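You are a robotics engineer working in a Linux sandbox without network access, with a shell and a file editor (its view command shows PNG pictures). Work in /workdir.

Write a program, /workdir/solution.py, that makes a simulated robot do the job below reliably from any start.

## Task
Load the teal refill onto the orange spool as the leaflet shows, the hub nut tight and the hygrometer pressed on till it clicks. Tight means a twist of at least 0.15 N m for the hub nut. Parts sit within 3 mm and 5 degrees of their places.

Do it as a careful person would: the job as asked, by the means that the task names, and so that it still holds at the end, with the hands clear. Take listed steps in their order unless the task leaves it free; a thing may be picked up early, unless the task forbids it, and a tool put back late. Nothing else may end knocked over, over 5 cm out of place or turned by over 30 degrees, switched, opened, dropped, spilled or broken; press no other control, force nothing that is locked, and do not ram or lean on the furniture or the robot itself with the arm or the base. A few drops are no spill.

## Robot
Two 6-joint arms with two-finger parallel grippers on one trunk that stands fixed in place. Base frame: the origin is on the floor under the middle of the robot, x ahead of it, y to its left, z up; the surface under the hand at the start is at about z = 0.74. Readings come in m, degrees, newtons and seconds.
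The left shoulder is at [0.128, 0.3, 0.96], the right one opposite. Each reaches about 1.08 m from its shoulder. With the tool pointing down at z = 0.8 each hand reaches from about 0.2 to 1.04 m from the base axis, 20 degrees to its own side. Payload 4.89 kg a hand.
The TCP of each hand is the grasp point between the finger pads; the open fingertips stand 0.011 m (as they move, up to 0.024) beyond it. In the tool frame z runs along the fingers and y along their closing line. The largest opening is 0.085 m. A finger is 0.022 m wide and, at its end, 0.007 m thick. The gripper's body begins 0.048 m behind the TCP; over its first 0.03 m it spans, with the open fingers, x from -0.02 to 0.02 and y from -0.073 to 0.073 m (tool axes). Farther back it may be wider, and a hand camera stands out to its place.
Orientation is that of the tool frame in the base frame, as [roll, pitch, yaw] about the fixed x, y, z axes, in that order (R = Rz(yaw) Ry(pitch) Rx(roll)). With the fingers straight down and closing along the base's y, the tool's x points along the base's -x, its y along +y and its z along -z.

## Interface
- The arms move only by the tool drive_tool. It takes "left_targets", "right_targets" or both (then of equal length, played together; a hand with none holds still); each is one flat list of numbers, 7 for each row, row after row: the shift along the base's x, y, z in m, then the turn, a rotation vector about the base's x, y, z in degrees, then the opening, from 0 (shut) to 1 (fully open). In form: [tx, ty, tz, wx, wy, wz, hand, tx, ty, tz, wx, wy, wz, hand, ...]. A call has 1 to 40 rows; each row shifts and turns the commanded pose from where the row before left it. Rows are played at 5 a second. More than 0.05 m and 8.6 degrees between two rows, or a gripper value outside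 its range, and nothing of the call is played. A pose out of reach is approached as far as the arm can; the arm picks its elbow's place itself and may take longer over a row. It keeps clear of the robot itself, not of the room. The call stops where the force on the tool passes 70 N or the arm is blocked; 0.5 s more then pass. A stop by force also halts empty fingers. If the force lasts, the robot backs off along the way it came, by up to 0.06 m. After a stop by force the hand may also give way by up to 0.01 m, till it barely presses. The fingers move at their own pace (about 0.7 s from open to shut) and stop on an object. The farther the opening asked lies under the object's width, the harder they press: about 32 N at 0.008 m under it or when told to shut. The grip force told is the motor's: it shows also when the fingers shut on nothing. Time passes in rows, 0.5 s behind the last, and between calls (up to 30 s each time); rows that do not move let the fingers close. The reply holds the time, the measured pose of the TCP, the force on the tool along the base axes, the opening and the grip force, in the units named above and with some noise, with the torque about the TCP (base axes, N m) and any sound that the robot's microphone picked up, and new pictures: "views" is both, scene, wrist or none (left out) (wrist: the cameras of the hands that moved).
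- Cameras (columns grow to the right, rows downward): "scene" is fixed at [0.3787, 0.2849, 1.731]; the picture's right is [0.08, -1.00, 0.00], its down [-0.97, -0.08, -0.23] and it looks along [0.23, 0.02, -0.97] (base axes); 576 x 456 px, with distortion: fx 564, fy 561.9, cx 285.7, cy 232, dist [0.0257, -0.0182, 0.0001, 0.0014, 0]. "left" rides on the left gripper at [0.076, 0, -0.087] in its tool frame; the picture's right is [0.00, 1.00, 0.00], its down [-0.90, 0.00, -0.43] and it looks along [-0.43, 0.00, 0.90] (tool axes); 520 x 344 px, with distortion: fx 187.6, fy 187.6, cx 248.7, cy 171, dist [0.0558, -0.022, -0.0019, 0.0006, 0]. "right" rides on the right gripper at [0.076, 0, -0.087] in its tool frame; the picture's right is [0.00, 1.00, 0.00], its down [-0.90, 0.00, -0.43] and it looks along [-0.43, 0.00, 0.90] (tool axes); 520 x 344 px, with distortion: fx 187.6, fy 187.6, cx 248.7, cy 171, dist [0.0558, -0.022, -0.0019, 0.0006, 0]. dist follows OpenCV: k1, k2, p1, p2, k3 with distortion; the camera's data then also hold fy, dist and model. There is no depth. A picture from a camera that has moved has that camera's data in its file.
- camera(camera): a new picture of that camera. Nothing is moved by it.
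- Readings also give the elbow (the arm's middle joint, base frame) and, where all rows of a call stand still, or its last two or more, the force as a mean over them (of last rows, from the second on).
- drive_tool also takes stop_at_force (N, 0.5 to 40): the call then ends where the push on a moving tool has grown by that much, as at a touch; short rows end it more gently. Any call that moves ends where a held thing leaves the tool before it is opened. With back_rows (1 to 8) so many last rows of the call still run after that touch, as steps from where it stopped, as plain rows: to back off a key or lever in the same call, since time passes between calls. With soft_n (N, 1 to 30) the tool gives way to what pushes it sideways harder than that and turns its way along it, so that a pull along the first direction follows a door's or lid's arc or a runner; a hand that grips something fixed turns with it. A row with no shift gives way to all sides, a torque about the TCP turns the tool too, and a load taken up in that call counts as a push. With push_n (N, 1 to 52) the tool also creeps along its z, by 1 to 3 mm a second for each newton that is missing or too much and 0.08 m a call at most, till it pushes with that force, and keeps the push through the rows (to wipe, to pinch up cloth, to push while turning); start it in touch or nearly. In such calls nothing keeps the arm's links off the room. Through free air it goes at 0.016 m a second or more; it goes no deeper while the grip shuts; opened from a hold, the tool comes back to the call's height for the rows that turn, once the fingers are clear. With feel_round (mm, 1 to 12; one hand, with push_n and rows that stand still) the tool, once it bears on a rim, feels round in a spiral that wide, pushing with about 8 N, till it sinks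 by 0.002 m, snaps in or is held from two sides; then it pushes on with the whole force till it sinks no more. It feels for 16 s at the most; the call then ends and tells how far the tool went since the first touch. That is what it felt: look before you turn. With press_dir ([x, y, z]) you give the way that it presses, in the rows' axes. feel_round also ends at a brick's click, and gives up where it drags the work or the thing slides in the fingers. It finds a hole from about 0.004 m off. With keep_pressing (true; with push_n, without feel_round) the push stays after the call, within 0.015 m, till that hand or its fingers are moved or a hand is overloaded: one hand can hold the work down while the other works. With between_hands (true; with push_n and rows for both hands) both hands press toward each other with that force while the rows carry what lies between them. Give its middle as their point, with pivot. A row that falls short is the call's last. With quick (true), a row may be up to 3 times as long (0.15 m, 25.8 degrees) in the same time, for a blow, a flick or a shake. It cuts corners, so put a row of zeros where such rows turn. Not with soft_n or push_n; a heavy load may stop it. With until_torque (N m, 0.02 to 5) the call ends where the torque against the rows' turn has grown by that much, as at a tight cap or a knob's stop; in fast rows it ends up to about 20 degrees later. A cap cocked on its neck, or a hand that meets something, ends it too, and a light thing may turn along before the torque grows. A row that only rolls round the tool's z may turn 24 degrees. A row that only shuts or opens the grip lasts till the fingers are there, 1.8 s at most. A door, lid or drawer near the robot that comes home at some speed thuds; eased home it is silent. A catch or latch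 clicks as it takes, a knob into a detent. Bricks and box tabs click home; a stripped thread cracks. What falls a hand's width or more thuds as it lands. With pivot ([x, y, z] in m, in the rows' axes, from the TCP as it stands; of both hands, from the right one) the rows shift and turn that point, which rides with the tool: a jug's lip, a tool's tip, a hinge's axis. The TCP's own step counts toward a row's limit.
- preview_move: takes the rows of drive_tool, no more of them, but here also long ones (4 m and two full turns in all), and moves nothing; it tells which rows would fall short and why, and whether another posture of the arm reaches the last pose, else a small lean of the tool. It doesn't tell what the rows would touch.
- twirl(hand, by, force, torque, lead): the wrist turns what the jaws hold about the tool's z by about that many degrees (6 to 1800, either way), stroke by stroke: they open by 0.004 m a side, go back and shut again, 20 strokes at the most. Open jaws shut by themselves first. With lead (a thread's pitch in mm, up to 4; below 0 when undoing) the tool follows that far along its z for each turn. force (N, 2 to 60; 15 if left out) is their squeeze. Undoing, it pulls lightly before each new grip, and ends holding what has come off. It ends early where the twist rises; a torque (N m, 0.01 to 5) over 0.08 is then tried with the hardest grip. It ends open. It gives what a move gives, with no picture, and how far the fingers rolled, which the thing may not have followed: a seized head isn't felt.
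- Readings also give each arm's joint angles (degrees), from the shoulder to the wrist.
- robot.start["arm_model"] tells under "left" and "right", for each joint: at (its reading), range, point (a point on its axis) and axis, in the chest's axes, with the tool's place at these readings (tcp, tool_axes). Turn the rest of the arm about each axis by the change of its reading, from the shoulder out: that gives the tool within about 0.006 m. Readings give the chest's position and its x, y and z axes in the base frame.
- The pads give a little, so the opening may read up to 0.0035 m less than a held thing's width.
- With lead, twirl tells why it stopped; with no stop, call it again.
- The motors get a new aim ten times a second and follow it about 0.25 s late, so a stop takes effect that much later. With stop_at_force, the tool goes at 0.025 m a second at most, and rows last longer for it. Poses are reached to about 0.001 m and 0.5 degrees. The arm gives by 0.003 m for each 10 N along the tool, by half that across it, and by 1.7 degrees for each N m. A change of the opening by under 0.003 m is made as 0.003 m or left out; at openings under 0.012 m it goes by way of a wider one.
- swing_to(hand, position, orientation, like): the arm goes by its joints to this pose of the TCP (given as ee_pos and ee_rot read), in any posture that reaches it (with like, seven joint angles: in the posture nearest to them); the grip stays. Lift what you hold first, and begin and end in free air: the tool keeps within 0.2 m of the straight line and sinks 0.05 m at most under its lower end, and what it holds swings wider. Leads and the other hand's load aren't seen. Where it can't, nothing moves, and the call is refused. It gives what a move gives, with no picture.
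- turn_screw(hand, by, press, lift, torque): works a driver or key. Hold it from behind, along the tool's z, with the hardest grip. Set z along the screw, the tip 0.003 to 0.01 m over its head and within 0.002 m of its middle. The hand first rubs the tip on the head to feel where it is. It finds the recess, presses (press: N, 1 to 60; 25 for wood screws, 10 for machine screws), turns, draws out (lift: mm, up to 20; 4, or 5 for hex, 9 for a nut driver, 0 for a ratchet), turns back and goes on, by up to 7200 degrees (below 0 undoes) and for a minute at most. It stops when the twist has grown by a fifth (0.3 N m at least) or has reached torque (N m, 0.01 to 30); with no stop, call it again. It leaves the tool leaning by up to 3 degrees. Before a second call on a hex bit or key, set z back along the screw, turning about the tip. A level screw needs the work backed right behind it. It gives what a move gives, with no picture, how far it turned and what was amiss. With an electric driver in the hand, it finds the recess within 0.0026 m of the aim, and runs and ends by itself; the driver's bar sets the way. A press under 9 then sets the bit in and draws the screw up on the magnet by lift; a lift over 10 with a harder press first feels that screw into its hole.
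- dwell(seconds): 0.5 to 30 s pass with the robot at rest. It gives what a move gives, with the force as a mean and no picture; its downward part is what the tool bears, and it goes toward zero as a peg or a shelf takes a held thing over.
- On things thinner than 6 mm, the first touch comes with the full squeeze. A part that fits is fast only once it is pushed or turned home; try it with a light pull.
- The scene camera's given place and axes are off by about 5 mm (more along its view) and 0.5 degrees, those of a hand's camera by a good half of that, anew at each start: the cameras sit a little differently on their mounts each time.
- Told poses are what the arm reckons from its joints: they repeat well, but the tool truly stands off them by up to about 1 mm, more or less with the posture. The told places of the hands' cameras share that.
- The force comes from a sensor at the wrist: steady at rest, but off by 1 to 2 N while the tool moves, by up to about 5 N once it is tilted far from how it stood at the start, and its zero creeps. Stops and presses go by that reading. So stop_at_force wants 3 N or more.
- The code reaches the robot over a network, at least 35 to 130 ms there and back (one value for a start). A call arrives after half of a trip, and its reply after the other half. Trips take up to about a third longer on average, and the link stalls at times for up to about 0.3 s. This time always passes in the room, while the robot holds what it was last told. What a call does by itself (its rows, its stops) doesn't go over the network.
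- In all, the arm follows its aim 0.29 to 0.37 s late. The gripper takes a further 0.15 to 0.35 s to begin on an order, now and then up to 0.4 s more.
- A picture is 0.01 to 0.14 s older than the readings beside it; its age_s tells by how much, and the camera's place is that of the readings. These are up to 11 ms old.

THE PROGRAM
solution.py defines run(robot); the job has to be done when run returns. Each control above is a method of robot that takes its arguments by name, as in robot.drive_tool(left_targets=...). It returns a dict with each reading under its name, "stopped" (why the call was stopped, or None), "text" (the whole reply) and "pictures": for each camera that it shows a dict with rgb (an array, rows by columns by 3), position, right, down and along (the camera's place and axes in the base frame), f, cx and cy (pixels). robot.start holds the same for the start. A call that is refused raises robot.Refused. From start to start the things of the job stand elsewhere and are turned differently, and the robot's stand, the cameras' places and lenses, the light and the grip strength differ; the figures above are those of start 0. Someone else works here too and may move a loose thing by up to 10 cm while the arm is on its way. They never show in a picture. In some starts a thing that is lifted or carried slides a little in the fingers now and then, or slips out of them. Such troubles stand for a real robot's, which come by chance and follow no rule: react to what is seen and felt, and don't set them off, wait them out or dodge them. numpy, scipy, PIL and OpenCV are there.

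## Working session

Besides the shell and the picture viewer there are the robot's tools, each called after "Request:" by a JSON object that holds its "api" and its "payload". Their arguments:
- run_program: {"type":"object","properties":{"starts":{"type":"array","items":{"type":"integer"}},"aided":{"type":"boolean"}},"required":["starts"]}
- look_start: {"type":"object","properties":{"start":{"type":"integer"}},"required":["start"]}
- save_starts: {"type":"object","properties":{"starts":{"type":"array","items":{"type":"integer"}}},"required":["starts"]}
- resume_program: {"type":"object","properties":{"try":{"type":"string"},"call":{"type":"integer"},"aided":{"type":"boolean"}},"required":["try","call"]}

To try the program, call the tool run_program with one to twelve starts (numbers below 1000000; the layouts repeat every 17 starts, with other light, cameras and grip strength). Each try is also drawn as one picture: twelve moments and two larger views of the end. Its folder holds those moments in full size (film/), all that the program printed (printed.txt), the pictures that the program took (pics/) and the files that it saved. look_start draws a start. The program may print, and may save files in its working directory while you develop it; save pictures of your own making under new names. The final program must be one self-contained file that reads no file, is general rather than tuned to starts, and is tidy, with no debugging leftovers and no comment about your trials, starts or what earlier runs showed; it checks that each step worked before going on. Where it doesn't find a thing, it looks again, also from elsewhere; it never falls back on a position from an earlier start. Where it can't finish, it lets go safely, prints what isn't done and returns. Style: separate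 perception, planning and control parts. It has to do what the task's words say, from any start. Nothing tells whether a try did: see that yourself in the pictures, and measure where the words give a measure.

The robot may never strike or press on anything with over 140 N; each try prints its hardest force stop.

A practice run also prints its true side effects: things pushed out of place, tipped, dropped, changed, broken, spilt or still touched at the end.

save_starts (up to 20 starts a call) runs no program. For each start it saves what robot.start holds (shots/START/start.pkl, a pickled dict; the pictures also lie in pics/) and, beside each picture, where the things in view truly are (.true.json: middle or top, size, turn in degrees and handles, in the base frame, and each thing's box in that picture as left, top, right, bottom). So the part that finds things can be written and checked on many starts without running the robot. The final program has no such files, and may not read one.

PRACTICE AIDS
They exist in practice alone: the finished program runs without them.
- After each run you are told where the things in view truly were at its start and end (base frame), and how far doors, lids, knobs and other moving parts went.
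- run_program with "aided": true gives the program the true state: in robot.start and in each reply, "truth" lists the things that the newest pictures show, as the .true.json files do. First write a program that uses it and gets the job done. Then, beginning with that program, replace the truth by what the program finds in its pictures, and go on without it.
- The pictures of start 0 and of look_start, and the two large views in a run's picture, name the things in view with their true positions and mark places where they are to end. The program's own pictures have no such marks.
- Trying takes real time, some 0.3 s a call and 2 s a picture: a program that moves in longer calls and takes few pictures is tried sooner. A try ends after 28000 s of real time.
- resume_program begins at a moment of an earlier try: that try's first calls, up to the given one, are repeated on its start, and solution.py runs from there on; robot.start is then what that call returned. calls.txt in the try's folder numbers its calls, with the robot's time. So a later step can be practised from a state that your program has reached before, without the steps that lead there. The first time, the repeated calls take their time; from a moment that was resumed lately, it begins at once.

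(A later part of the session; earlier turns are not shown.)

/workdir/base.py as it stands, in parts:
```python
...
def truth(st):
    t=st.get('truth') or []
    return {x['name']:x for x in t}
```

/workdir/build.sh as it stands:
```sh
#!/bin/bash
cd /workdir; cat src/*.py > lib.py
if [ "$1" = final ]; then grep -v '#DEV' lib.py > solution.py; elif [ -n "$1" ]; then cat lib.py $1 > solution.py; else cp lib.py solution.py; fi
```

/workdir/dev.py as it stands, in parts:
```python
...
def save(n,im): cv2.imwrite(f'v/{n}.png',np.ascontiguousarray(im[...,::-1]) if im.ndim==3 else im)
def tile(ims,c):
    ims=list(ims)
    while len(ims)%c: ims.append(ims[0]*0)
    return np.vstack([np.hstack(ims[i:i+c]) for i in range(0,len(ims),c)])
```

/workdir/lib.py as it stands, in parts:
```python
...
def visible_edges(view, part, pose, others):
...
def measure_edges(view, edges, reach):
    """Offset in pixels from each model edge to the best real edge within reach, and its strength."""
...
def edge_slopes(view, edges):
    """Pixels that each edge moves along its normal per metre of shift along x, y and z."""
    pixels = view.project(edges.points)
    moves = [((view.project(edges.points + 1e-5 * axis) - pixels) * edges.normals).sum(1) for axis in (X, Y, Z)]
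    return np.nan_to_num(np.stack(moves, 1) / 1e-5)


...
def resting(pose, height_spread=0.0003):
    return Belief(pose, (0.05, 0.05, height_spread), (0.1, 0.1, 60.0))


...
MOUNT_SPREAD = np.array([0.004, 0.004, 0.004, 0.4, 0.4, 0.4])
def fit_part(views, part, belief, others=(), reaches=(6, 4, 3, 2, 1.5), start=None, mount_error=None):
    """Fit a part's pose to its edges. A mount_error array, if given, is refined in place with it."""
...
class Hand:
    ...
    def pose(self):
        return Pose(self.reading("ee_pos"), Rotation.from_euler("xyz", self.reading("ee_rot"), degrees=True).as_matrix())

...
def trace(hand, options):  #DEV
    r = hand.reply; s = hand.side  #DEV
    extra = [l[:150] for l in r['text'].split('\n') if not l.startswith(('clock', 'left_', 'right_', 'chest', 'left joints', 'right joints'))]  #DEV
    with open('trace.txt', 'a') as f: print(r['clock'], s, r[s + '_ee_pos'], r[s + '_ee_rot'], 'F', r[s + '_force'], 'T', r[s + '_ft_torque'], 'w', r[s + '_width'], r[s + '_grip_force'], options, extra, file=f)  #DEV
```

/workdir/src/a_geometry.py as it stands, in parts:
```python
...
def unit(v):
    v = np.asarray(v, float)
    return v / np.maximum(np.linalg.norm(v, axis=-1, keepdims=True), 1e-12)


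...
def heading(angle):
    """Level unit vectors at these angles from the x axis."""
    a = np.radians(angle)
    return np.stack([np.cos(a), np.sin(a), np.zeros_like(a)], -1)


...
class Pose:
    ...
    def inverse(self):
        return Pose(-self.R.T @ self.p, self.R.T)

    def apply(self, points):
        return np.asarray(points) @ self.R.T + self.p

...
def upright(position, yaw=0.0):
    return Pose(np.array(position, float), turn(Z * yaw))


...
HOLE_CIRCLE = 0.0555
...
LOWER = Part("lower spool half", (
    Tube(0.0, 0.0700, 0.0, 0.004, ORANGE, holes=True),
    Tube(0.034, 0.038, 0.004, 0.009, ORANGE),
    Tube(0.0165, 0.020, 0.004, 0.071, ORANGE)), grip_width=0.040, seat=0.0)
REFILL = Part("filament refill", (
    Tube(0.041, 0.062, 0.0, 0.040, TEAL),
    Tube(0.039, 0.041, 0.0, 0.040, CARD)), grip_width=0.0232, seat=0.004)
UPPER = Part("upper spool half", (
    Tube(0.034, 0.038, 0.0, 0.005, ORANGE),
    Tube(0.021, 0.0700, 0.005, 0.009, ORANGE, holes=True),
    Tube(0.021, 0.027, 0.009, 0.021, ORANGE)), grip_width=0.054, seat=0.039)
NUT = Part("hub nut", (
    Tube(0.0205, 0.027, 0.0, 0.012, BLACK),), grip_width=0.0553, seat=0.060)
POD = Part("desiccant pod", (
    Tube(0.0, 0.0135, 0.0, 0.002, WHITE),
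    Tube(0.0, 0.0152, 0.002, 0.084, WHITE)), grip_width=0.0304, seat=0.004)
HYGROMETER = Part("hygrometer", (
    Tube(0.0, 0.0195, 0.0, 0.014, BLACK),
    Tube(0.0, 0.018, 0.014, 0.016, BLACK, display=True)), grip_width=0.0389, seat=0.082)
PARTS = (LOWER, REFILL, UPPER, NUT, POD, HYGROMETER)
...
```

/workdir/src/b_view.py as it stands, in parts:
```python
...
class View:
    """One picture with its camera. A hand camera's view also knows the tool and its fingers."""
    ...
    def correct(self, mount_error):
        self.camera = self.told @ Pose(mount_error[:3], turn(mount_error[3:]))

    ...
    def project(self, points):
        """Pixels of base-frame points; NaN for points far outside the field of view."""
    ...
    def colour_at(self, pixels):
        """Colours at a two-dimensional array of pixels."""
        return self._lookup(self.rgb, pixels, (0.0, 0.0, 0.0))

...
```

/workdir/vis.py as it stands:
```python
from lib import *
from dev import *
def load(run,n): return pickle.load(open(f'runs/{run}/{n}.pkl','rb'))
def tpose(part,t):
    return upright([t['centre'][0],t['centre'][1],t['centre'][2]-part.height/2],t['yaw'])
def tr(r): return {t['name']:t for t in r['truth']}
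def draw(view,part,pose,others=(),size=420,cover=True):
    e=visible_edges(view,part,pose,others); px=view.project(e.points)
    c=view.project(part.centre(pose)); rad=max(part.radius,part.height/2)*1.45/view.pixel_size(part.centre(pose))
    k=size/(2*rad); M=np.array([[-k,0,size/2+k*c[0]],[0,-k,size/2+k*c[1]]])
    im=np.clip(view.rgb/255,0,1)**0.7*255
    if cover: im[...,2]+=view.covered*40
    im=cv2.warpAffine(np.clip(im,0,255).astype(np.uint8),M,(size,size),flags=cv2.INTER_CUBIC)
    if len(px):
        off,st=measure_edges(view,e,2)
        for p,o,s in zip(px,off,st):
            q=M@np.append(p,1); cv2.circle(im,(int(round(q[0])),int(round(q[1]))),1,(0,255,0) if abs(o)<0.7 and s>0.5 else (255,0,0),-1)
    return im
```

Request:
{"api": "run_program", "payload": {"starts": [26,27,28,29,30,31,32,33], "aided": true}}

```text
start 26: the program ran to its end; ended at 13 s after 10 calls; force stops 0; side effects: none; picture: runs/012_start26/film.png
truly, at the start (base frame, m): lower spool half middle [0.525, 0.332, 0.784], turned 96.0 degrees; filament refill middle [0.469, 0.51, 0.769], turned -73.0 degrees; upper spool half middle [0.659, 0.577, 0.759], turned -90.0 degrees; desiccant pod middle [0.66, 0.274, 0.791], turned 81.0 degrees; hub nut middle [0.657, 0.443, 0.755], turned -90.0 degrees; hygrometer middle [0.691, 0.358, 0.757], turned 171.0 degrees; control board middle [0.526, -0.052, 0.776], turned -90.0 degrees; extruder driver middle [0.578, 0.124, 0.766], turned -90.0 degrees; axis driver middle [0.52, 0.124, 0.766], turned 90.0 degrees; electronics board middle [0.568, -0.052, 0.749], turned -90.0 degrees; axis driver middle [0.636, 0.124, 0.766], turned -90.0 degrees; fan bridge middle [0.65, -0.052, 0.755], turned -90.0 degrees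; axis driver middle [0.578, 0.18, 0.766], turned 90.0 degrees; extruder driver middle [0.52, 0.18, 0.766], turned -90.0 degrees; axis driver middle [0.636, 0.18, 0.766], turned -90.0 degrees; control board leaflet middle [0.802, -0.052, 0.873], turned -90.0 degrees
truly, at the end (base frame, m): lower spool half middle [0.525, 0.332, 0.784], turned 96.0 degrees; filament refill middle [0.469, 0.51, 0.769], turned -73.0 degrees; upper spool half middle [0.659, 0.577, 0.759], turned -90.0 degrees; desiccant pod middle [0.66, 0.274, 0.791], turned 81.0 degrees; hub nut middle [0.657, 0.443, 0.755], turned -90.0 degrees; hygrometer middle [0.691, 0.358, 0.757], turned 171.0 degrees; extruder driver middle [0.52, 0.18, 0.766], turned -90.0 degrees; spool board middle [0.585, 0.465, 0.744], turned -90.0 degrees; axis driver middle [0.578, 0.18, 0.766], turned 90.0 degrees; axis driver middle [0.636, 0.18, 0.766], turned -90.0 degrees; axis driver middle [0.52, 0.124, 0.766], turned 90.0 degrees; extruder driver middle [0.578, 0.124, 0.766], turned -90.0 degrees; axis driver middle [0.636, 0.124, 0.766], turned -90.0 degrees; computer module middle [0.51, -0.224, 0.765], turned -90.0 degrees; radio module middle [0.51, -0.298, 0.763], turned -90.0 degrees; blade fuse middle [0.57, -0.257, 0.761], turned -90.0 degrees
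[0.547 0.516 0.929] [0.69  0.498 0.929] [0.718 0.303 0.929] [0.518 0.343 0.929]

start 27: the program ran to its end; ended at 13 s after 10 calls; force stops 0; side effects: none; picture: runs/012_start27/film.png
truly, at the start (base frame, m): lower spool half middle [0.557, 0.303, 0.784], turned 141.0 degrees; filament refill middle [0.524, 0.488, 0.769], turned 83.0 degrees; upper spool half middle [0.71, 0.559, 0.759], turned 117.0 degrees; desiccant pod middle [0.777, 0.152, 0.782], turned -3.0 degrees; hub nut middle [0.762, 0.237, 0.755], turned 0.0 degrees; hygrometer middle [0.765, 0.371, 0.757], turned 135.0 degrees; axis driver middle [0.57, 0.074, 0.766], turned 90.0 degrees; extruder driver middle [0.628, 0.074, 0.766], turned -90.0 degrees; control board middle [0.576, -0.102, 0.776], turned -90.0 degrees; extruder driver middle [0.57, 0.13, 0.766], turned -90.0 degrees; axis driver middle [0.686, 0.074, 0.766], turned -90.0 degrees; axis driver middle [0.628, 0.13, 0.766], turned 90.0 degrees; electronics board middle [0.618, -0.102, 0.749], turned -90.0 degrees; axis driver middle [0.686, 0.13, 0.766], turned -90.0 degrees; fan bridge middle [0.7, -0.102, 0.755], turned -90.0 degrees; spool board middle [0.653, 0.42, 0.744], turned -90.0 degrees
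truly, at the end (base frame, m): lower spool half middle [0.557, 0.303, 0.784], turned 141.0 degrees; filament refill middle [0.524, 0.488, 0.769], turned 83.0 degrees; upper spool half middle [0.71, 0.559, 0.759], turned 117.0 degrees; desiccant pod middle [0.777, 0.152, 0.782], turned -3.0 degrees; hub nut middle [0.762, 0.237, 0.755], turned 0.0 degrees; hygrometer middle [0.765, 0.371, 0.757], turned 135.0 degrees; spool board middle [0.653, 0.42, 0.744], turned -90.0 degrees; extruder driver middle [0.57, 0.13, 0.766], turned -90.0 degrees; axis driver middle [0.628, 0.13, 0.766], turned 90.0 degrees; axis driver middle [0.686, 0.13, 0.766], turned -90.0 degrees; axis driver middle [0.57, 0.074, 0.766], turned 90.0 degrees; extruder driver middle [0.628, 0.074, 0.766], turned -90.0 degrees; axis driver middle [0.686, 0.074, 0.766], turned -90.0 degrees; spool leaflet middle [0.92, 0.386, 0.873], turned -91.0 degrees; computer module middle [0.56, -0.274, 0.765], turned -90.0 degrees; radio module middle [0.56, -0.348, 0.763], turned -90.0 degrees
[0.602 0.444 0.929] [0.73  0.437 0.929] [0.784 0.258 0.929] [0.584 0.298 0.929]

start 28: the program ran to its end; ended at 14 s after 10 calls; force stops 0; side effects: none; picture: runs/012_start28/film.png
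truly, at the start (base frame, m): lower spool half middle [0.495, 0.263, 0.784], turned -2.0 degrees; filament refill middle [0.494, 0.48, 0.769], turned 7.0 degrees; upper spool half middle [0.677, 0.532, 0.759], turned -90.0 degrees; desiccant pod middle [0.73, 0.299, 0.791], turned -120.0 degrees; hub nut middle [0.675, 0.398, 0.755], turned -90.0 degrees; hygrometer middle [0.673, 0.332, 0.757], turned 83.0 degrees; extruder driver middle [0.578, 0.074, 0.766], turned -90.0 degrees; axis driver middle [0.52, 0.074, 0.766], turned 90.0 degrees; axis driver middle [0.636, 0.074, 0.766], turned -90.0 degrees; axis driver middle [0.578, 0.13, 0.766], turned 90.0 degrees; extruder driver middle [0.52, 0.13, 0.766], turned -90.0 degrees; axis driver middle [0.636, 0.13, 0.766], turned -90.0 degrees; control board middle [0.526, -0.102, 0.776], turned -90.0 degrees; electronics board middle [0.568, -0.102, 0.749], turned -90.0 degrees; fan bridge middle [0.65, -0.102, 0.755], turned -90.0 degrees; control board leaflet middle [0.802, -0.102, 0.873], turned -90.0 degrees
truly, at the end (base frame, m): lower spool half middle [0.495, 0.263, 0.784], turned -2.0 degrees; filament refill middle [0.494, 0.48, 0.769], turned 7.0 degrees; upper spool half middle [0.677, 0.532, 0.759], turned -90.0 degrees; desiccant pod middle [0.73, 0.299, 0.791], turned -120.0 degrees; hub nut middle [0.675, 0.398, 0.755], turned -90.0 degrees; hygrometer middle [0.673, 0.332, 0.757], turned 83.0 degrees; spool board middle [0.603, 0.42, 0.744], turned -90.0 degrees; extruder driver middle [0.52, 0.13, 0.766], turned -90.0 degrees; axis driver middle [0.578, 0.13, 0.766], turned 90.0 degrees; axis driver middle [0.636, 0.13, 0.766], turned -90.0 degrees; axis driver middle [0.52, 0.074, 0.766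], turned 90.0 degrees; extruder driver middle [0.578, 0.074, 0.766], turned -90.0 degrees; axis driver middle [0.636, 0.074, 0.766], turned -90.0 degrees; computer module middle [0.51, -0.274, 0.765], turned -90.0 degrees; radio module middle [0.51, -0.348, 0.763], turned -90.0 degrees; spool leaflet middle [0.873, 0.405, 0.873], turned -90.0 degrees
[0.555 0.462 0.929] [0.688 0.451 0.929] [0.733 0.267 0.929] [0.533 0.307 0.929]

start 29: the program ran to its end; ended at 15 s after 10 calls; force stops 0; side effects: none; picture: runs/012_start29/film.png
truly, at the start (base frame, m): lower spool half middle [0.671, 0.223, 0.784], turned -4.0 degrees; filament refill middle [0.659, 0.409, 0.769], turned -93.0 degrees; upper spool half middle [0.829, 0.482, 0.759], turned -90.0 degrees; desiccant pod middle [0.886, 0.192, 0.791], turned -14.0 degrees; hub nut middle [0.827, 0.348, 0.755], turned -90.0 degrees; hygrometer middle [0.861, 0.274, 0.757], turned 37.0 degrees; axis driver middle [0.67, 0.024, 0.766], turned 90.0 degrees; extruder driver middle [0.67, 0.08, 0.766], turned -90.0 degrees; control board middle [0.676, -0.152, 0.776], turned -90.0 degrees; extruder driver middle [0.728, 0.024, 0.766], turned -90.0 degrees; axis driver middle [0.728, 0.08, 0.766], turned 90.0 degrees; electronics board middle [0.718, -0.152, 0.749], turned -90.0 degrees; axis driver middle [0.786, 0.024, 0.766], turned -90.0 degrees; axis driver middle [0.786, 0.08, 0.766], turned -90.0 degrees; fan bridge middle [0.8, -0.152, 0.755], turned -90.0 degrees; computer module middle [0.66, -0.324, 0.765], turned -90.0 degrees
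truly, at the end (base frame, m): lower spool half middle [0.671, 0.223, 0.784], turned -4.0 degrees; filament refill middle [0.659, 0.409, 0.769], turned -93.0 degrees; upper spool half middle [0.829, 0.482, 0.759], turned -90.0 degrees; desiccant pod middle [0.886, 0.192, 0.791], turned -14.0 degrees; hub nut middle [0.827, 0.348, 0.755], turned -90.0 degrees; hygrometer middle [0.861, 0.274, 0.757], turned 37.0 degrees; spool board middle [0.755, 0.369, 0.744], turned -90.0 degrees; extruder driver middle [0.67, 0.08, 0.766], turned -90.0 degrees; axis driver middle [0.728, 0.08, 0.766], turned 90.0 degrees; axis driver middle [0.786, 0.08, 0.766], turned -90.0 degrees; axis driver middle [0.67, 0.024, 0.766], turned 90.0 degrees; extruder driver middle [0.728, 0.024, 0.766], turned -90.0 degrees; axis driver middle [0.786, 0.024, 0.766], turned -90.0 degrees; spool leaflet middle [1.022, 0.37, 0.873], turned -90.0 degrees; computer module middle [0.66, -0.324, 0.765], turned -90.0 degrees; radio module middle [0.66, -0.398, 0.763], turned -90.0 degrees
[0.7   0.381 0.929] [0.819 0.382 0.929] [0.889 0.213 0.929] [0.689 0.253 0.929]

start 30: the program ran to its end; ended at 15 s after 10 calls; force stops 0; side effects: none; picture: runs/012_start30/film.png
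truly, at the start (base frame, m): lower spool half middle [0.538, 0.256, 0.784], turned 4.0 degrees; filament refill middle [0.517, 0.437, 0.769], turned -69.0 degrees; upper spool half middle [0.696, 0.477, 0.759], turned -88.0 degrees; desiccant pod middle [0.706, 0.172, 0.791], turned 40.0 degrees; hub nut middle [0.721, 0.343, 0.755], turned -18.0 degrees; hygrometer middle [0.72, 0.261, 0.757], turned -88.0 degrees; extruder driver middle [0.57, 0.08, 0.766], turned -90.0 degrees; axis driver middle [0.57, 0.024, 0.766], turned 90.0 degrees; axis driver middle [0.628, 0.08, 0.766], turned 90.0 degrees; extruder driver middle [0.628, 0.024, 0.766], turned -90.0 degrees; axis driver middle [0.686, 0.08, 0.766], turned -90.0 degrees; axis driver middle [0.686, 0.024, 0.766], turned -90.0 degrees; control board middle [0.576, -0.152, 0.776], turned -90.0 degrees; electronics board middle [0.618, -0.152, 0.749], turned -90.0 degrees
truly, at the end (base frame, m): lower spool half middle [0.538, 0.256, 0.784], turned 4.0 degrees; filament refill middle [0.517, 0.437, 0.769], turned -69.0 degrees; upper spool half middle [0.696, 0.477, 0.759], turned -88.0 degrees; desiccant pod middle [0.706, 0.172, 0.791], turned 40.0 degrees; hub nut middle [0.721, 0.343, 0.755], turned -18.0 degrees; hygrometer middle [0.72, 0.261, 0.757], turned -88.0 degrees; extruder driver middle [0.57, 0.08, 0.766], turned -90.0 degrees; axis driver middle [0.628, 0.08, 0.766], turned 90.0 degrees; spool board middle [0.625, 0.363, 0.744], turned -88.0 degrees; axis driver middle [0.686, 0.08, 0.766], turned -90.0 degrees; axis driver middle [0.57, 0.024, 0.766], turned 90.0 degrees; extruder driver middle [0.628, 0.024, 0.766], turned -90.0 degrees; axis driver middle [0.686, 0.024, 0.766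], turned -90.0 degrees; computer module middle [0.56, -0.324, 0.765], turned -90.0 degrees; spool leaflet middle [0.914, 0.353, 0.873], turned -88.0 degrees; control board middle [0.576, -0.152, 0.776], turned -90.0 degrees
[0.568 0.37  0.929] [0.691 0.371 0.929] [0.76  0.199 0.929] [0.558 0.232 0.929]

start 31: the program ran to its end; ended at 14 s after 10 calls; force stops 0; side effects: none; picture: runs/012_start31/film.png
truly, at the start (base frame, m): lower spool half middle [0.407, 0.355, 0.783], turned 25.0 degrees; filament refill middle [0.452, 0.585, 0.769], turned -115.0 degrees; upper spool half middle [0.647, 0.577, 0.759], turned -90.0 degrees; desiccant pod middle [0.716, 0.276, 0.791], turned -71.0 degrees; hub nut middle [0.564, 0.415, 0.755], turned 56.0 degrees; hygrometer middle [0.57, 0.282, 0.757], turned 144.0 degrees; axis driver middle [0.57, 0.124, 0.766], turned 90.0 degrees; extruder driver middle [0.57, 0.18, 0.766], turned -90.0 degrees; extruder driver middle [0.628, 0.124, 0.766], turned -90.0 degrees; spool board middle [0.574, 0.465, 0.744], turned -90.0 degrees; control board middle [0.576, -0.052, 0.776], turned -90.0 degrees; axis driver middle [0.628, 0.18, 0.766], turned 90.0 degrees; electronics board middle [0.618, -0.052, 0.749], turned -90.0 degrees; axis driver middle [0.686, 0.124, 0.766], turned -90.0 degrees; axis driver middle [0.686, 0.18, 0.766], turned -90.0 degrees; fan bridge middle [0.7, -0.052, 0.755], turned -90.0 degrees
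truly, at the end (base frame, m): lower spool half middle [0.407, 0.355, 0.783], turned 25.0 degrees; filament refill middle [0.452, 0.585, 0.769], turned -115.0 degrees; upper spool half middle [0.647, 0.577, 0.759], turned -90.0 degrees; desiccant pod middle [0.716, 0.276, 0.791], turned -71.0 degrees; hub nut middle [0.564, 0.415, 0.755], turned 56.0 degrees; hygrometer middle [0.57, 0.282, 0.757], turned 144.0 degrees; spool board middle [0.574, 0.465, 0.744], turned -90.0 degrees; extruder driver middle [0.57, 0.18, 0.766], turned -90.0 degrees; axis driver middle [0.628, 0.18, 0.766], turned 90.0 degrees; axis driver middle [0.57, 0.124, 0.766], turned 90.0 degrees; axis driver middle [0.686, 0.18, 0.766], turned -90.0 degrees; extruder driver middle [0.628, 0.124, 0.766], turned -90.0 degrees; axis driver middle [0.686, 0.124, 0.766], turned -90.0 degrees; computer module middle [0.56, -0.224, 0.765], turned -90.0 degrees; radio module middle [0.56, -0.298, 0.763], turned -90.0 degrees; blade fuse middle [0.62, -0.257, 0.761], turned -90.0 degrees
[0.53  0.528 0.929] [0.677 0.506 0.929] [0.697 0.306 0.929] [0.497 0.346 0.929]

start 32: the program ran to its end; ended at 13 s after 10 calls; force stops 0; side effects: none; picture: runs/012_start32/film.png
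truly, at the start (base frame, m): lower spool half middle [0.532, 0.269, 0.784], turned -86.0 degrees; filament refill middle [0.507, 0.464, 0.769], turned -110.0 degrees; upper spool half middle [0.727, 0.482, 0.759], turned -90.0 degrees; desiccant pod middle [0.737, 0.168, 0.791], turned 154.0 degrees; hub nut middle [0.725, 0.348, 0.755], turned -90.0 degrees; hygrometer middle [0.776, 0.279, 0.757], turned -59.0 degrees; radio module middle [0.56, -0.398, 0.763], turned -90.0 degrees; blower middle [0.578, -0.497, 0.764], turned -90.0 degrees; computer module middle [0.56, -0.324, 0.765], turned -90.0 degrees; blower middle [0.578, -0.543, 0.764], turned -90.0 degrees; blade fuse middle [0.62, -0.357, 0.761], turned -90.0 degrees; hotend fan middle [0.552, -0.594, 0.754], turned -90.0 degrees; blade fuse middle [0.62, -0.302, 0.761], turned -90.0 degrees; filament drive middle [0.665, -0.54, 0.763], turned -90.0 degrees; hotend clamp middle [0.55, -0.658, 0.758], turned -90.0 degrees; finger guard middle [0.69, -0.395, 0.755], turned -90.0 degrees
truly, at the end (base frame, m): lower spool half middle [0.532, 0.269, 0.784], turned -86.0 degrees; filament refill middle [0.507, 0.464, 0.769], turned -110.0 degrees; upper spool half middle [0.727, 0.482, 0.759], turned -90.0 degrees; desiccant pod middle [0.737, 0.168, 0.791], turned 154.0 degrees; hub nut middle [0.725, 0.348, 0.755], turned -90.0 degrees; hygrometer middle [0.776, 0.279, 0.757], turned -59.0 degrees; spool board middle [0.653, 0.37, 0.744], turned -90.0 degrees; extruder driver middle [0.57, 0.08, 0.766], turned -90.0 degrees; axis driver middle [0.628, 0.08, 0.766], turned 90.0 degrees; axis driver middle [0.686, 0.08, 0.766], turned -90.0 degrees; axis driver middle [0.57, 0.024, 0.766], turned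 90.0 degrees; extruder driver middle [0.628, 0.024, 0.766], turned -90.0 degrees; axis driver middle [0.686, 0.024, 0.766], turned -90.0 degrees; spool leaflet middle [0.922, 0.37, 0.873], turned -90.0 degrees; computer module middle [0.56, -0.324, 0.765], turned -90.0 degrees; control board middle [0.576, -0.152, 0.776], turned -90.0 degrees
[0.595 0.396 0.929] [0.719 0.393 0.929] [0.781 0.219 0.929] [0.581 0.259 0.929]

start 33: the program ran to its end; ended at 13 s after 10 calls; force stops 0; side effects: none; picture: runs/012_start33/film.png
truly, at the start (base frame, m): lower spool half middle [0.587, 0.245, 0.784], turned -90.0 degrees; filament refill middle [0.531, 0.493, 0.769], turned -35.0 degrees; upper spool half middle [0.727, 0.482, 0.759], turned -90.0 degrees; desiccant pod middle [0.706, 0.167, 0.791], turned 39.0 degrees; hub nut middle [0.725, 0.348, 0.755], turned -90.0 degrees; hygrometer middle [0.757, 0.276, 0.757], turned 51.0 degrees; extruder driver middle [0.57, 0.08, 0.766], turned -90.0 degrees; axis driver middle [0.57, 0.024, 0.766], turned 90.0 degrees; axis driver middle [0.628, 0.08, 0.766], turned 90.0 degrees; extruder driver middle [0.628, 0.024, 0.766], turned -90.0 degrees; axis driver middle [0.686, 0.08, 0.766], turned -90.0 degrees; axis driver middle [0.686, 0.024, 0.766], turned -90.0 degrees; control board middle [0.576, -0.152, 0.776], turned -90.0 degrees; spool board middle [0.653, 0.37, 0.744], turned -90.0 degrees; electronics board middle [0.618, -0.152, 0.749], turned -90.0 degrees; fan bridge middle [0.7, -0.152, 0.755], turned -90.0 degrees
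truly, at the end (base frame, m): lower spool half middle [0.587, 0.245, 0.784], turned -90.0 degrees; filament refill middle [0.531, 0.493, 0.769], turned -35.0 degrees; upper spool half middle [0.727, 0.482, 0.759], turned -90.0 degrees; desiccant pod middle [0.706, 0.167, 0.791], turned 39.0 degrees; hub nut middle [0.725, 0.348, 0.755], turned -90.0 degrees; hygrometer middle [0.757, 0.276, 0.757], turned 51.0 degrees; spool board middle [0.653, 0.37, 0.744], turned -90.0 degrees; extruder driver middle [0.57, 0.08, 0.766], turned -90.0 degrees; axis driver middle [0.628, 0.08, 0.766], turned 90.0 degrees; axis driver middle [0.686, 0.08, 0.766], turned -90.0 degrees; axis driver middle [0.57, 0.024, 0.766], turned 90.0 degrees; extruder driver middle [0.628, 0.024, 0.766], turned -90.0 degrees; axis driver middle [0.686, 0.024, 0.766], turned -90.0 degrees; computer module middle [0.56, -0.324, 0.765], turned -90.0 degrees; spool leaflet middle [0.922, 0.37, 0.873], turned -90.0 degrees; control board middle [0.576, -0.152, 0.776], turned -90.0 degrees
[0.589 0.39  0.929] [0.705 0.382 0.929] [0.775 0.213 0.929] [0.575 0.253 0.929]
```

```bash
cd /workdir
cat >> vis.py <<'E'
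import glob
def survey(i):
    o=pickle.load(open(glob.glob(f'runs/01[12]_start{i}/survey.pkl')[0],'rb')); T={}
    for r in o: T.update(tr(r))
    return [View(r['pictures']['left'],None,0.085) for r in o[:4]],[View(r['pictures']['scene']) for r in o[4:]],T
def u8(v): return np.clip(v.rgb,0,255).astype(np.uint8)
E
cat > t7.py <<'E'
from vis import *
ims=[]
for i in (17,19,27,29,31):
    w,s,T=survey(i); ims+=[cv2.resize(u8(v)[::-1,::-1],None,fx=.85,fy=.85,interpolation=cv2.INTER_AREA) for v in w]
save('a',tile(ims,4))
E
python3 t7.py
```

```text
(no output)
```

View /workdir/v/a.png

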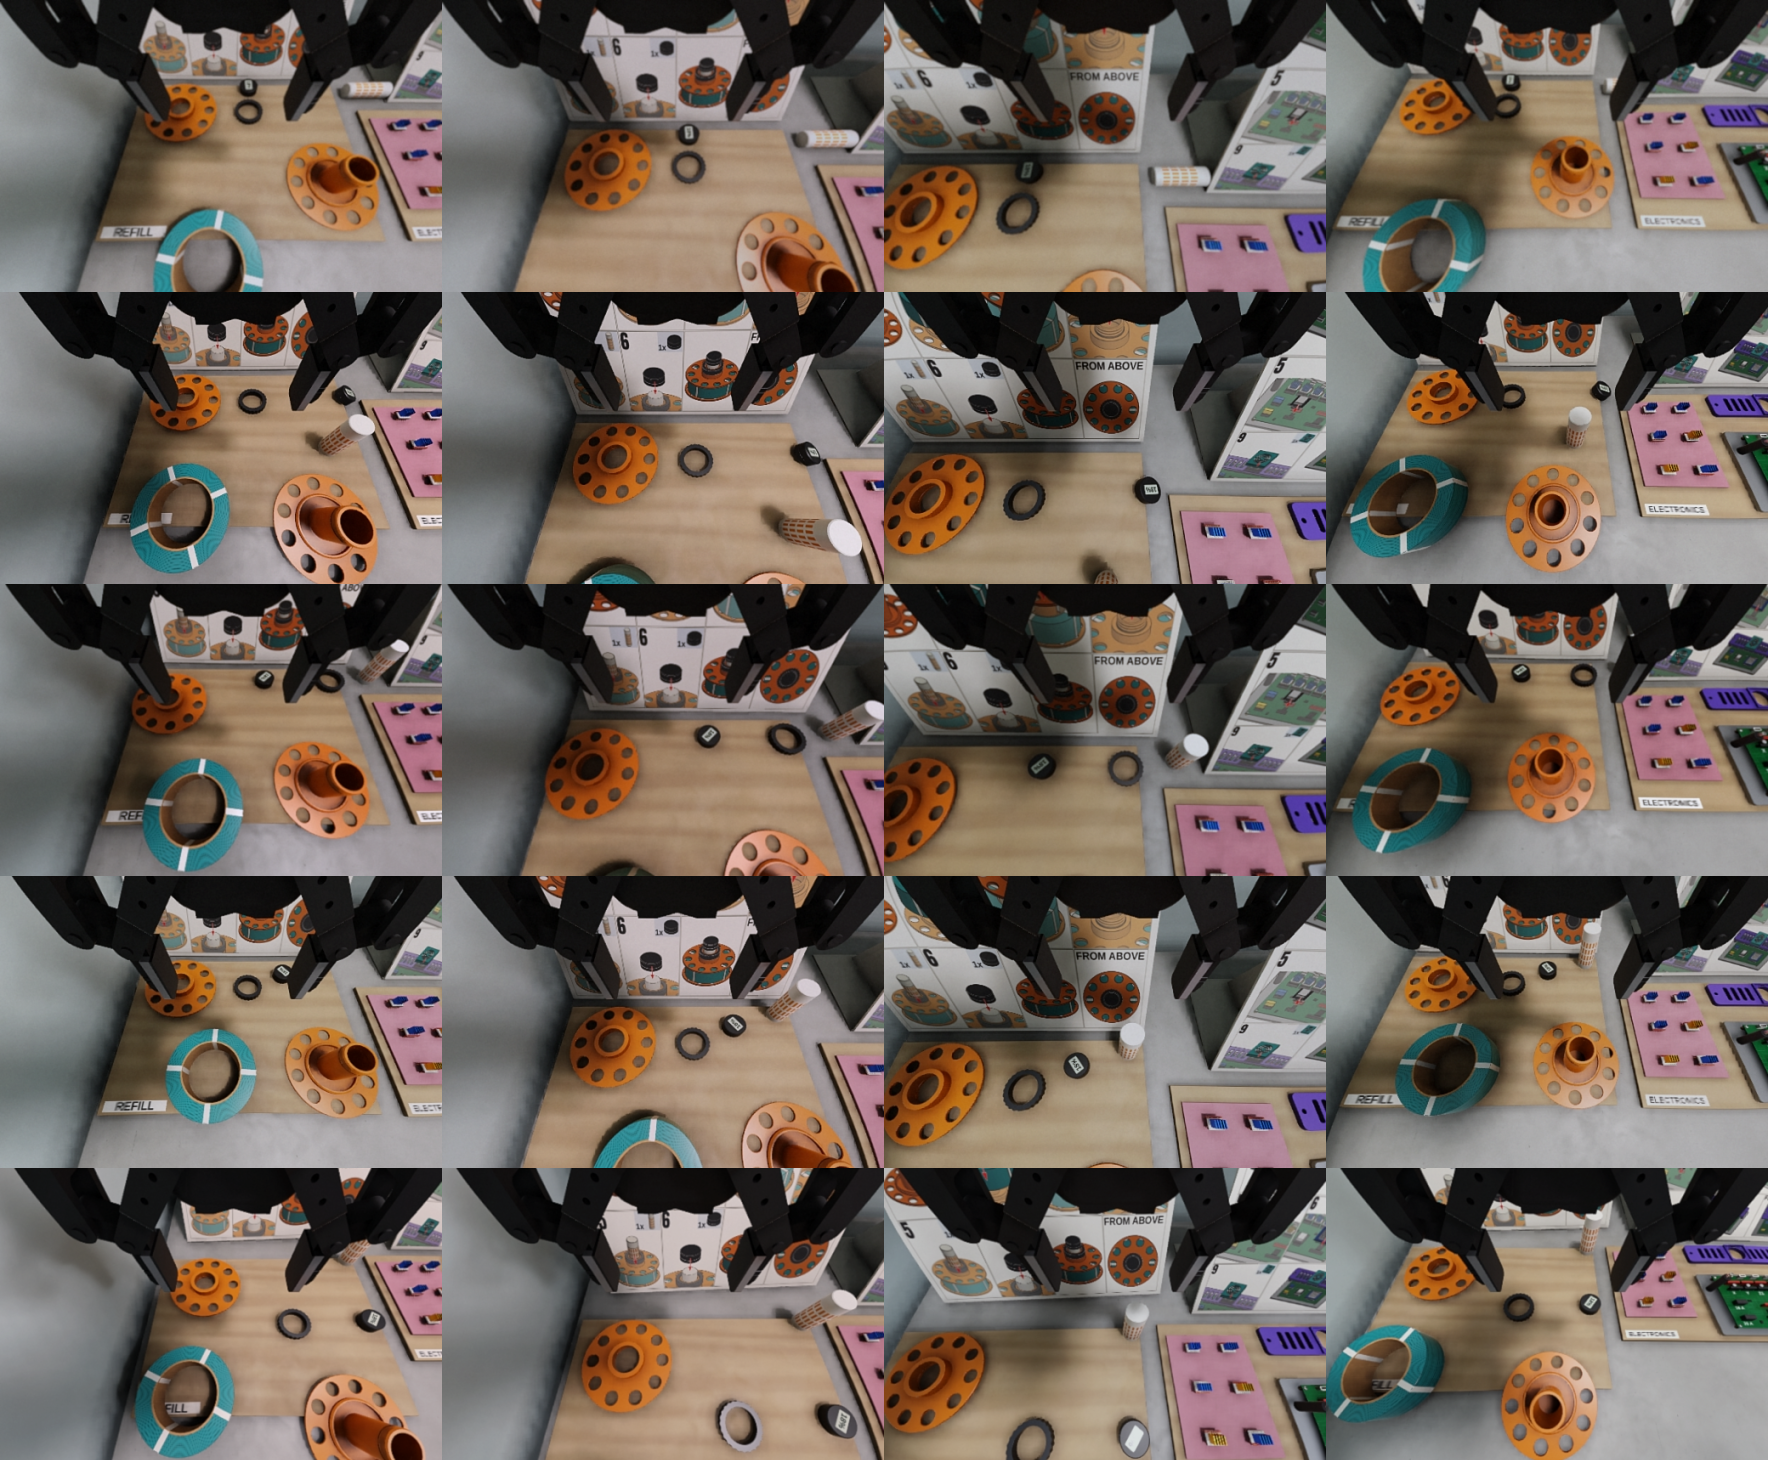

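```bash
cd /workdir && cat > t8.py <<'E'
from vis import *
m=np.zeros(6)
names={'lower_spool_half':LOWER,'filament_refill':REFILL,'upper_spool_half':UPPER,'hub_nut':NUT,'desiccant_pod':POD,'hygrometer':HYGROMETER}
R={n:load('002_start7',n) for n in names}
R.update({n:load('002_start7',n) for n in ['a','leaf1','leaf2','leaf3','leaf4','leaf5'] if 'left' in load('002_start7',n).get('pictures',{})})
vs={n:View(r['pictures']['left'],m,0.085) for n,r in R.items()}
for run,n in [('004_start7','r_pre'),('004_start7','u_pre'),('004_start7','r_done2'),('005_start7','u_done'),('005_start7','n_pre'),('009_start7','p_pre'),('009_start7','h_pre')]:
    r=load(run,n); vs[n]=View(r['pictures']['left'],m,r['st']['left_width'])
T={}
for r in R.values(): T.update(tr(r))
allv=list(vs.values())
f=fit_part(allv,UPPER,resting(tpose(UPPER,T[UPPER.name]),0.0003),reaches=(4,3,2,1.5,1.5),mount_error=m); print(f.pose.p,f.quality,m)
def surf(v,pts):
    return np.clip(v.colour_at(v.project(pts)),0,255).astype(np.uint8)
ims=[]
# pod unwrap
pv=[vs[k] for k in('desiccant_pod','p_pre','hub_nut','hygrometer','u_pre','n_pre')]
f=fit_part(pv,POD,resting(tpose(POD,T[POD.name]),0.0003)); print('pod',f.pose.p,f.quality)
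for v in pv[:4]:
    d=v.camera.p-f.pose.p; a0=np.degrees(np.arctan2(d[1],d[0]))
    z,a=np.meshgrid(np.linspace(0.09,-0.01,400),np.linspace(-90,90,200),indexing='ij')
    im=surf(v,f.pose.p+0.0152*heading(a+a0)+z[...,None]*Z)
    for k in range(10): im[k*40,:20]=(0,0,255)
    ims.append(im)
h=tpose(HYGROMETER,T[HYGROMETER.name])
f=fit_part([vs[k] for k in('hygrometer','h_pre','hub_nut')],HYGROMETER,resting(h,0.0003)); print('hyg',f.pose.p,f.pose.yaw,f.quality)
P=upright(f.pose.p,-88)
for k in ('hygrometer','h_pre'):
    y,x=np.meshgrid(np.linspace(0.025,-0.025,400),np.linspace(-0.025,0.025,400),indexing='ij')
    im=surf(vs[k],P.apply(np.stack([x,y,x*0+0.016],-1))); im=(255*(im/255)**.6).astype(np.uint8)
    im[::40,::4]=(255,0,0); im[::4,::40]=(255,0,0); ims.append(im)
a=np.hstack(ims)
rv=[vs[k] for k in('filament_refill','r_pre','lower_spool_half')]
f=fit_part(rv,REFILL,resting(tpose(REFILL,T[REFILL.name]),0.0003)); print('ref',f.pose.p,f.quality)
b=np.hstack([draw(v,REFILL,f.pose,size=533,cover=False) for v in rv]); b=np.pad(b,((0,0),(0,1),(0,0)))
save('a',np.vstack([a,b]))
E
python3 t8.py
```

```text
[0.72281914 0.47264643 0.74823155] 0.5570882054721493 [-1.37366094e-03 -1.69526761e-04  1.88731664e-03  3.29228108e-02
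 -1.63214238e-01  3.99127689e-01]
pod [0.78794129 0.34496889 0.74897663] 0.4848253664881264
hyg [0.73031483 0.25749616 0.74869808] -109.0679761904183 0.7010016916197063
ref [0.50003912 0.42579836 0.74879266] 0.47711357491044026
```

View /workdir/v/a.png

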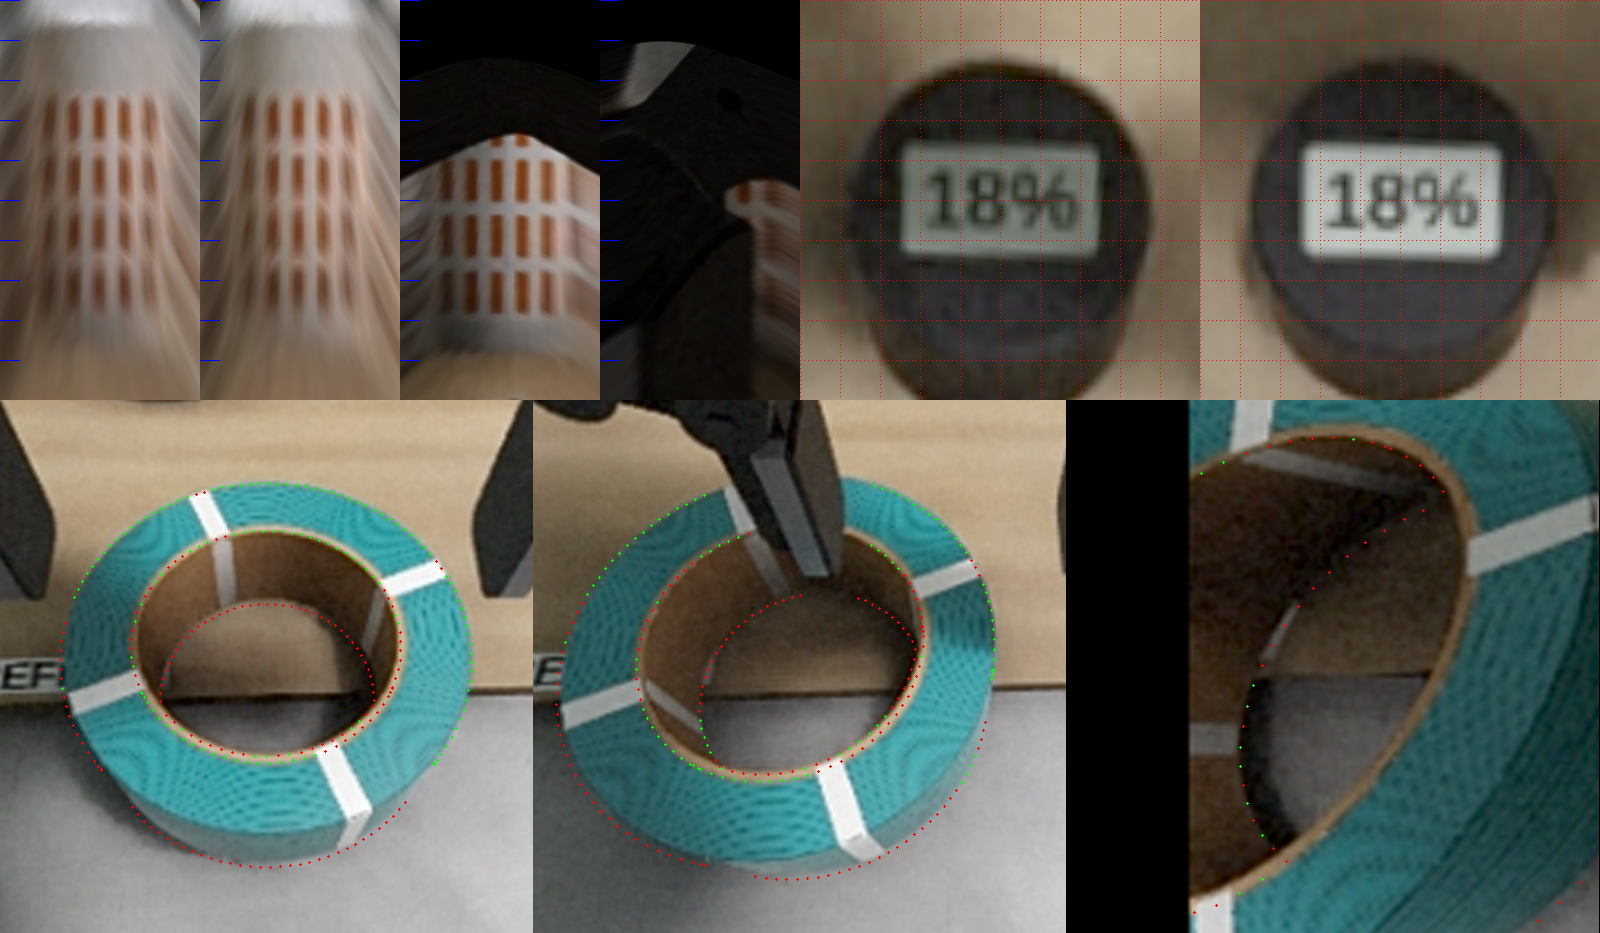

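```bash
cd /workdir && sed -i 's/^DISPLAY_BOX = .*/DISPLAY_BOX = (-0.0125, 0.0125, -0.0071, 0.0071)/' src/a_geometry.py && ./build.sh && cat > t9.py <<'E'
from vis import *
from collections import defaultdict
acc=defaultdict(list); M={}
for i in range(17,34):
    w,s,T=survey(i); P={p:tpose(p,T[p.name]) for p in PARTS if T[p.name]['tilt']==0}
    for p in P: P[p].p[2]=0.749 if P[p].p[2]>0.745 else 0.74
    m=np.zeros(6)
    for reach in (6,4,3,2,1.5,1.5):
        A=[];b=[];W=[]
        for v in w:
            v.correct(m)
            for p in (LOWER,UPPER,NUT,HYGROMETER):
                if p not in P: continue
                e=visible_edges(v,p,P[p],[(q,P[q]) for q in P if q is not p])
                if len(e.points)==0: continue
                o,st=measure_edges(v,e,reach); sl=edge_slopes(v,e)
                A.append(np.hstack([-sl@v.camera.R,-np.radians(np.cross(e.points-v.camera.p,sl))@v.camera.R])); b.append(o); W.append(st/(1+(o/reach*2)**2)**2)
        A=np.vstack(A);b=np.concatenate(b);W=np.concatenate(W)
        m=m+np.linalg.solve((A.T*W)@A+np.diag(1/MOUNT_SPREAD**2),(A.T*W)@b)
    M[i]=m; print(i,np.round(m[:3]*1000,1),np.round(m[3:],2))
    for v in w:
        v.correct(m)
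        for p in P:
            e=visible_edges(v,p,P[p],[(q,P[q]) for q in P if q is not p])
            if len(e.points)==0: continue
            o,st=measure_edges(v,e,2.5); sl=edge_slopes(v,e)
            loc=P[p].inverse().apply(e.points); r=np.hypot(loc[:,0],loc[:,1])
            for k in range(len(o)):
                if st[k]<0.4: continue
                rad=unit(e.points[k]*[1,1,0]-P[p].p*[1,1,0]); key=None
                for t in p.tubes:
                    for rr in(t.inner,t.outer):
                        if abs(r[k]-rr)<1e-6: key=(p.name,rr,round(loc[k,2],4) if min(abs(loc[k,2]-t.low),abs(loc[k,2]-t.high))<1e-6 else 'side')
                extra=0
                if key is None and p in(LOWER,UPPER):
                    a=np.round(np.degrees(np.arctan2(loc[k,1],loc[k,0]))/36)*36; c=P[p].apply(HOLE_CIRCLE*heading(a)+Z*loc[k,2])
                    extra=sl[k]@(P[p].R@heading(a)); rad=unit(e.points[k]-c); key=(p.name,'hole',round(loc[k,2],4))
                if key: acc[key].append([sl[k]@rad,sl[k,2],extra,o[k]])
pickle.dump(M,open('v/mounts.pkl','wb'))
for k in sorted(acc,key=str):
    a=np.array(acc[k]); A=a[:,:3]*1e-3; b=a[:,3]; x=np.zeros(3)
    if len(a)<40: continue
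    for it in range(8):
        W=1/(1+((b-A@x)/0.6)**2)**2; x=np.linalg.solve((A.T*W)@A+np.eye(3)*0.5,(A.T*W)@b)
    print(k,len(a),'dr,dz,dc',np.round(x,2),'mad',round(np.median(abs(b-A@x)),2))
E
python3 t9.py
```

```text
17 [-2.3  1.2  1.2] [ 0.09 -0.07 -0.05]
18 [ 0.7 -1.2  0.6] [ 0.26 -0.18  0.17]
19 [ 2.6 -0.7 -0.4] [-0.1   0.46 -0.04]
20 [2.6 1.1 2.9] [ 0.08 -0.26 -0.24]
21 [-1.   2.2 -1. ] [ 0.15 -0.   -0.4 ]
22 [-2.4  2.3 -1.2] [-0.03 -0.03  0.19]
23 [-0.3 -1.7 -5.7] [ 0.09 -0.21 -0.3 ]
24 [-1.7  1.5  6.2] [-0.26  0.21  0.22]
25 [ 0.8 -3.8  4.7] [-0.12 -0.35 -0.23]
26 [ 1.1 -1.8 -2.7] [ 0.11 -0.09 -0.29]
27 [-2.  -0.7 -0. ] [ 0.31 -0.22 -0.25]
28 [ 2.2 -3.7  1.5] [ 0.03 -0.3  -0.16]
29 [ 2.2  2.8 -2.1] [ 0.54 -0.15 -0.11]
30 [ 0.2 -2.1 -4.7] [ 0.16 -0.48 -0.28]
31 [ 1.3  0.9 -3.7] [-0.46 -0.19 -0.14]
32 [ 4.9 -1.6  2. ] [-0.39  0.14  0.03]
33 [ 2.1 -0.5 -6.6] [-0.1  -0.09 -0.1 ]
('desiccant pod', 0.0135, np.float64(0.0)) 65 dr,dz,dc [ 0.6  -0.49  0.  ] mad 0.2
('desiccant pod', 0.0152, 'side') 903 dr,dz,dc [0.08 0.   0.  ] mad 0.34
('desiccant pod', 0.0152, np.float64(0.002)) 200 dr,dz,dc [ 0.31 -0.71  0.  ] mad 0.31
('desiccant pod', 0.0152, np.float64(0.084)) 729 dr,dz,dc [ 0.09 -0.18  0.  ] mad 0.28
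('filament refill', 0.039, np.float64(0.0)) 114 dr,dz,dc [0.54 0.29 0.  ] mad 0.59
('filament refill', 0.041, 'side') 57 dr,dz,dc [ 1.46 -0.    0.  ] mad 0.16
('filament refill', 0.041, np.float64(0.04)) 2448 dr,dz,dc [ 1.45 -0.26  0.  ] mad 0.26
('filament refill', 0.062, 'side') 101 dr,dz,dc [-0.4  0.   0. ] mad 0.31
('filament refill', 0.062, np.float64(0.0)) 546 dr,dz,dc [-0.88 -1.35  0.  ] mad 0.25
('filament refill', 0.062, np.float64(0.04)) 1882 dr,dz,dc [-0.23 -0.29  0.  ] mad 0.23
('hub nut', 0.0205, np.float64(0.0)) 1084 dr,dz,dc [-0.34  0.94  0.  ] mad 0.21
('hub nut', 0.0205, np.float64(0.012)) 930 dr,dz,dc [-0.25 -1.27  0.  ] mad 0.17
('hub nut', 0.027, 'side') 335 dr,dz,dc [ 0.85 -0.    0.  ] mad 0.23
('hub nut', 0.027, np.float64(0.0)) 1377 dr,dz,dc [0.81 1.2  0.  ] mad 0.2
('hub nut', 0.027, np.float64(0.012)) 1728 dr,dz,dc [ 0.71 -1.36  0.  ] mad 0.22
('hygrometer', 0.018, np.float64(0.016)) 223 dr,dz,dc [ 0.77 -0.82  0.  ] mad 0.21
('hygrometer', 0.0195, 'side') 349 dr,dz,dc [-0.13 -0.    0.  ] mad 0.21
('hygrometer', 0.0195, np.float64(0.0)) 909 dr,dz,dc [-0.24  0.59  0.  ] mad 0.15
('hygrometer', 0.0195, np.float64(0.014)) 1023 dr,dz,dc [0.01 0.24 0.  ] mad 0.18
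('lower spool half', 'hole', np.float64(0.0)) 2513 dr,dz,dc [ 0.25 -0.09 -0.21] mad 0.3
('lower spool half', 'hole', np.float64(0.004)) 1842 dr,dz,dc [ 0.26  0.3  -0.37] mad 0.21
('lower spool half', 0.02, np.float64(0.071)) 221 dr,dz,dc [-0.27 -0.43  0.  ] mad 0.4
('lower spool half', 0.07, np.float64(0.0)) 1201 dr,dz,dc [-0.15 -2.39  0.  ] mad 0.41
('lower spool half', 0.07, np.float64(0.004)) 2686 dr,dz,dc [-0.22  0.16  0.  ] mad 0.16
('upper spool half', 'hole', np.float64(0.005)) 2751 dr,dz,dc [-0.15  1.02 -0.35] mad 0.29
('upper spool half', 'hole', np.float64(0.009)) 2559 dr,dz,dc [-0.16 -0.3  -0.3 ] mad 0.22
('upper spool half', 0.021, 'side') 542 dr,dz,dc [-0.22 -0.37  0.  ] mad 0.36
('upper spool half', 0.021, np.float64(0.021)) 504 dr,dz,dc [-0.95 -0.12  0.  ] mad 0.16
('upper spool half', 0.07, np.float64(0.005)) 1981 dr,dz,dc [0.13 1.6  0.  ] mad 0.19
('upper spool half', 0.07, np.float64(0.009)) 2569 dr,dz,dc [ 0.19 -0.78  0.  ] mad 0.16
```

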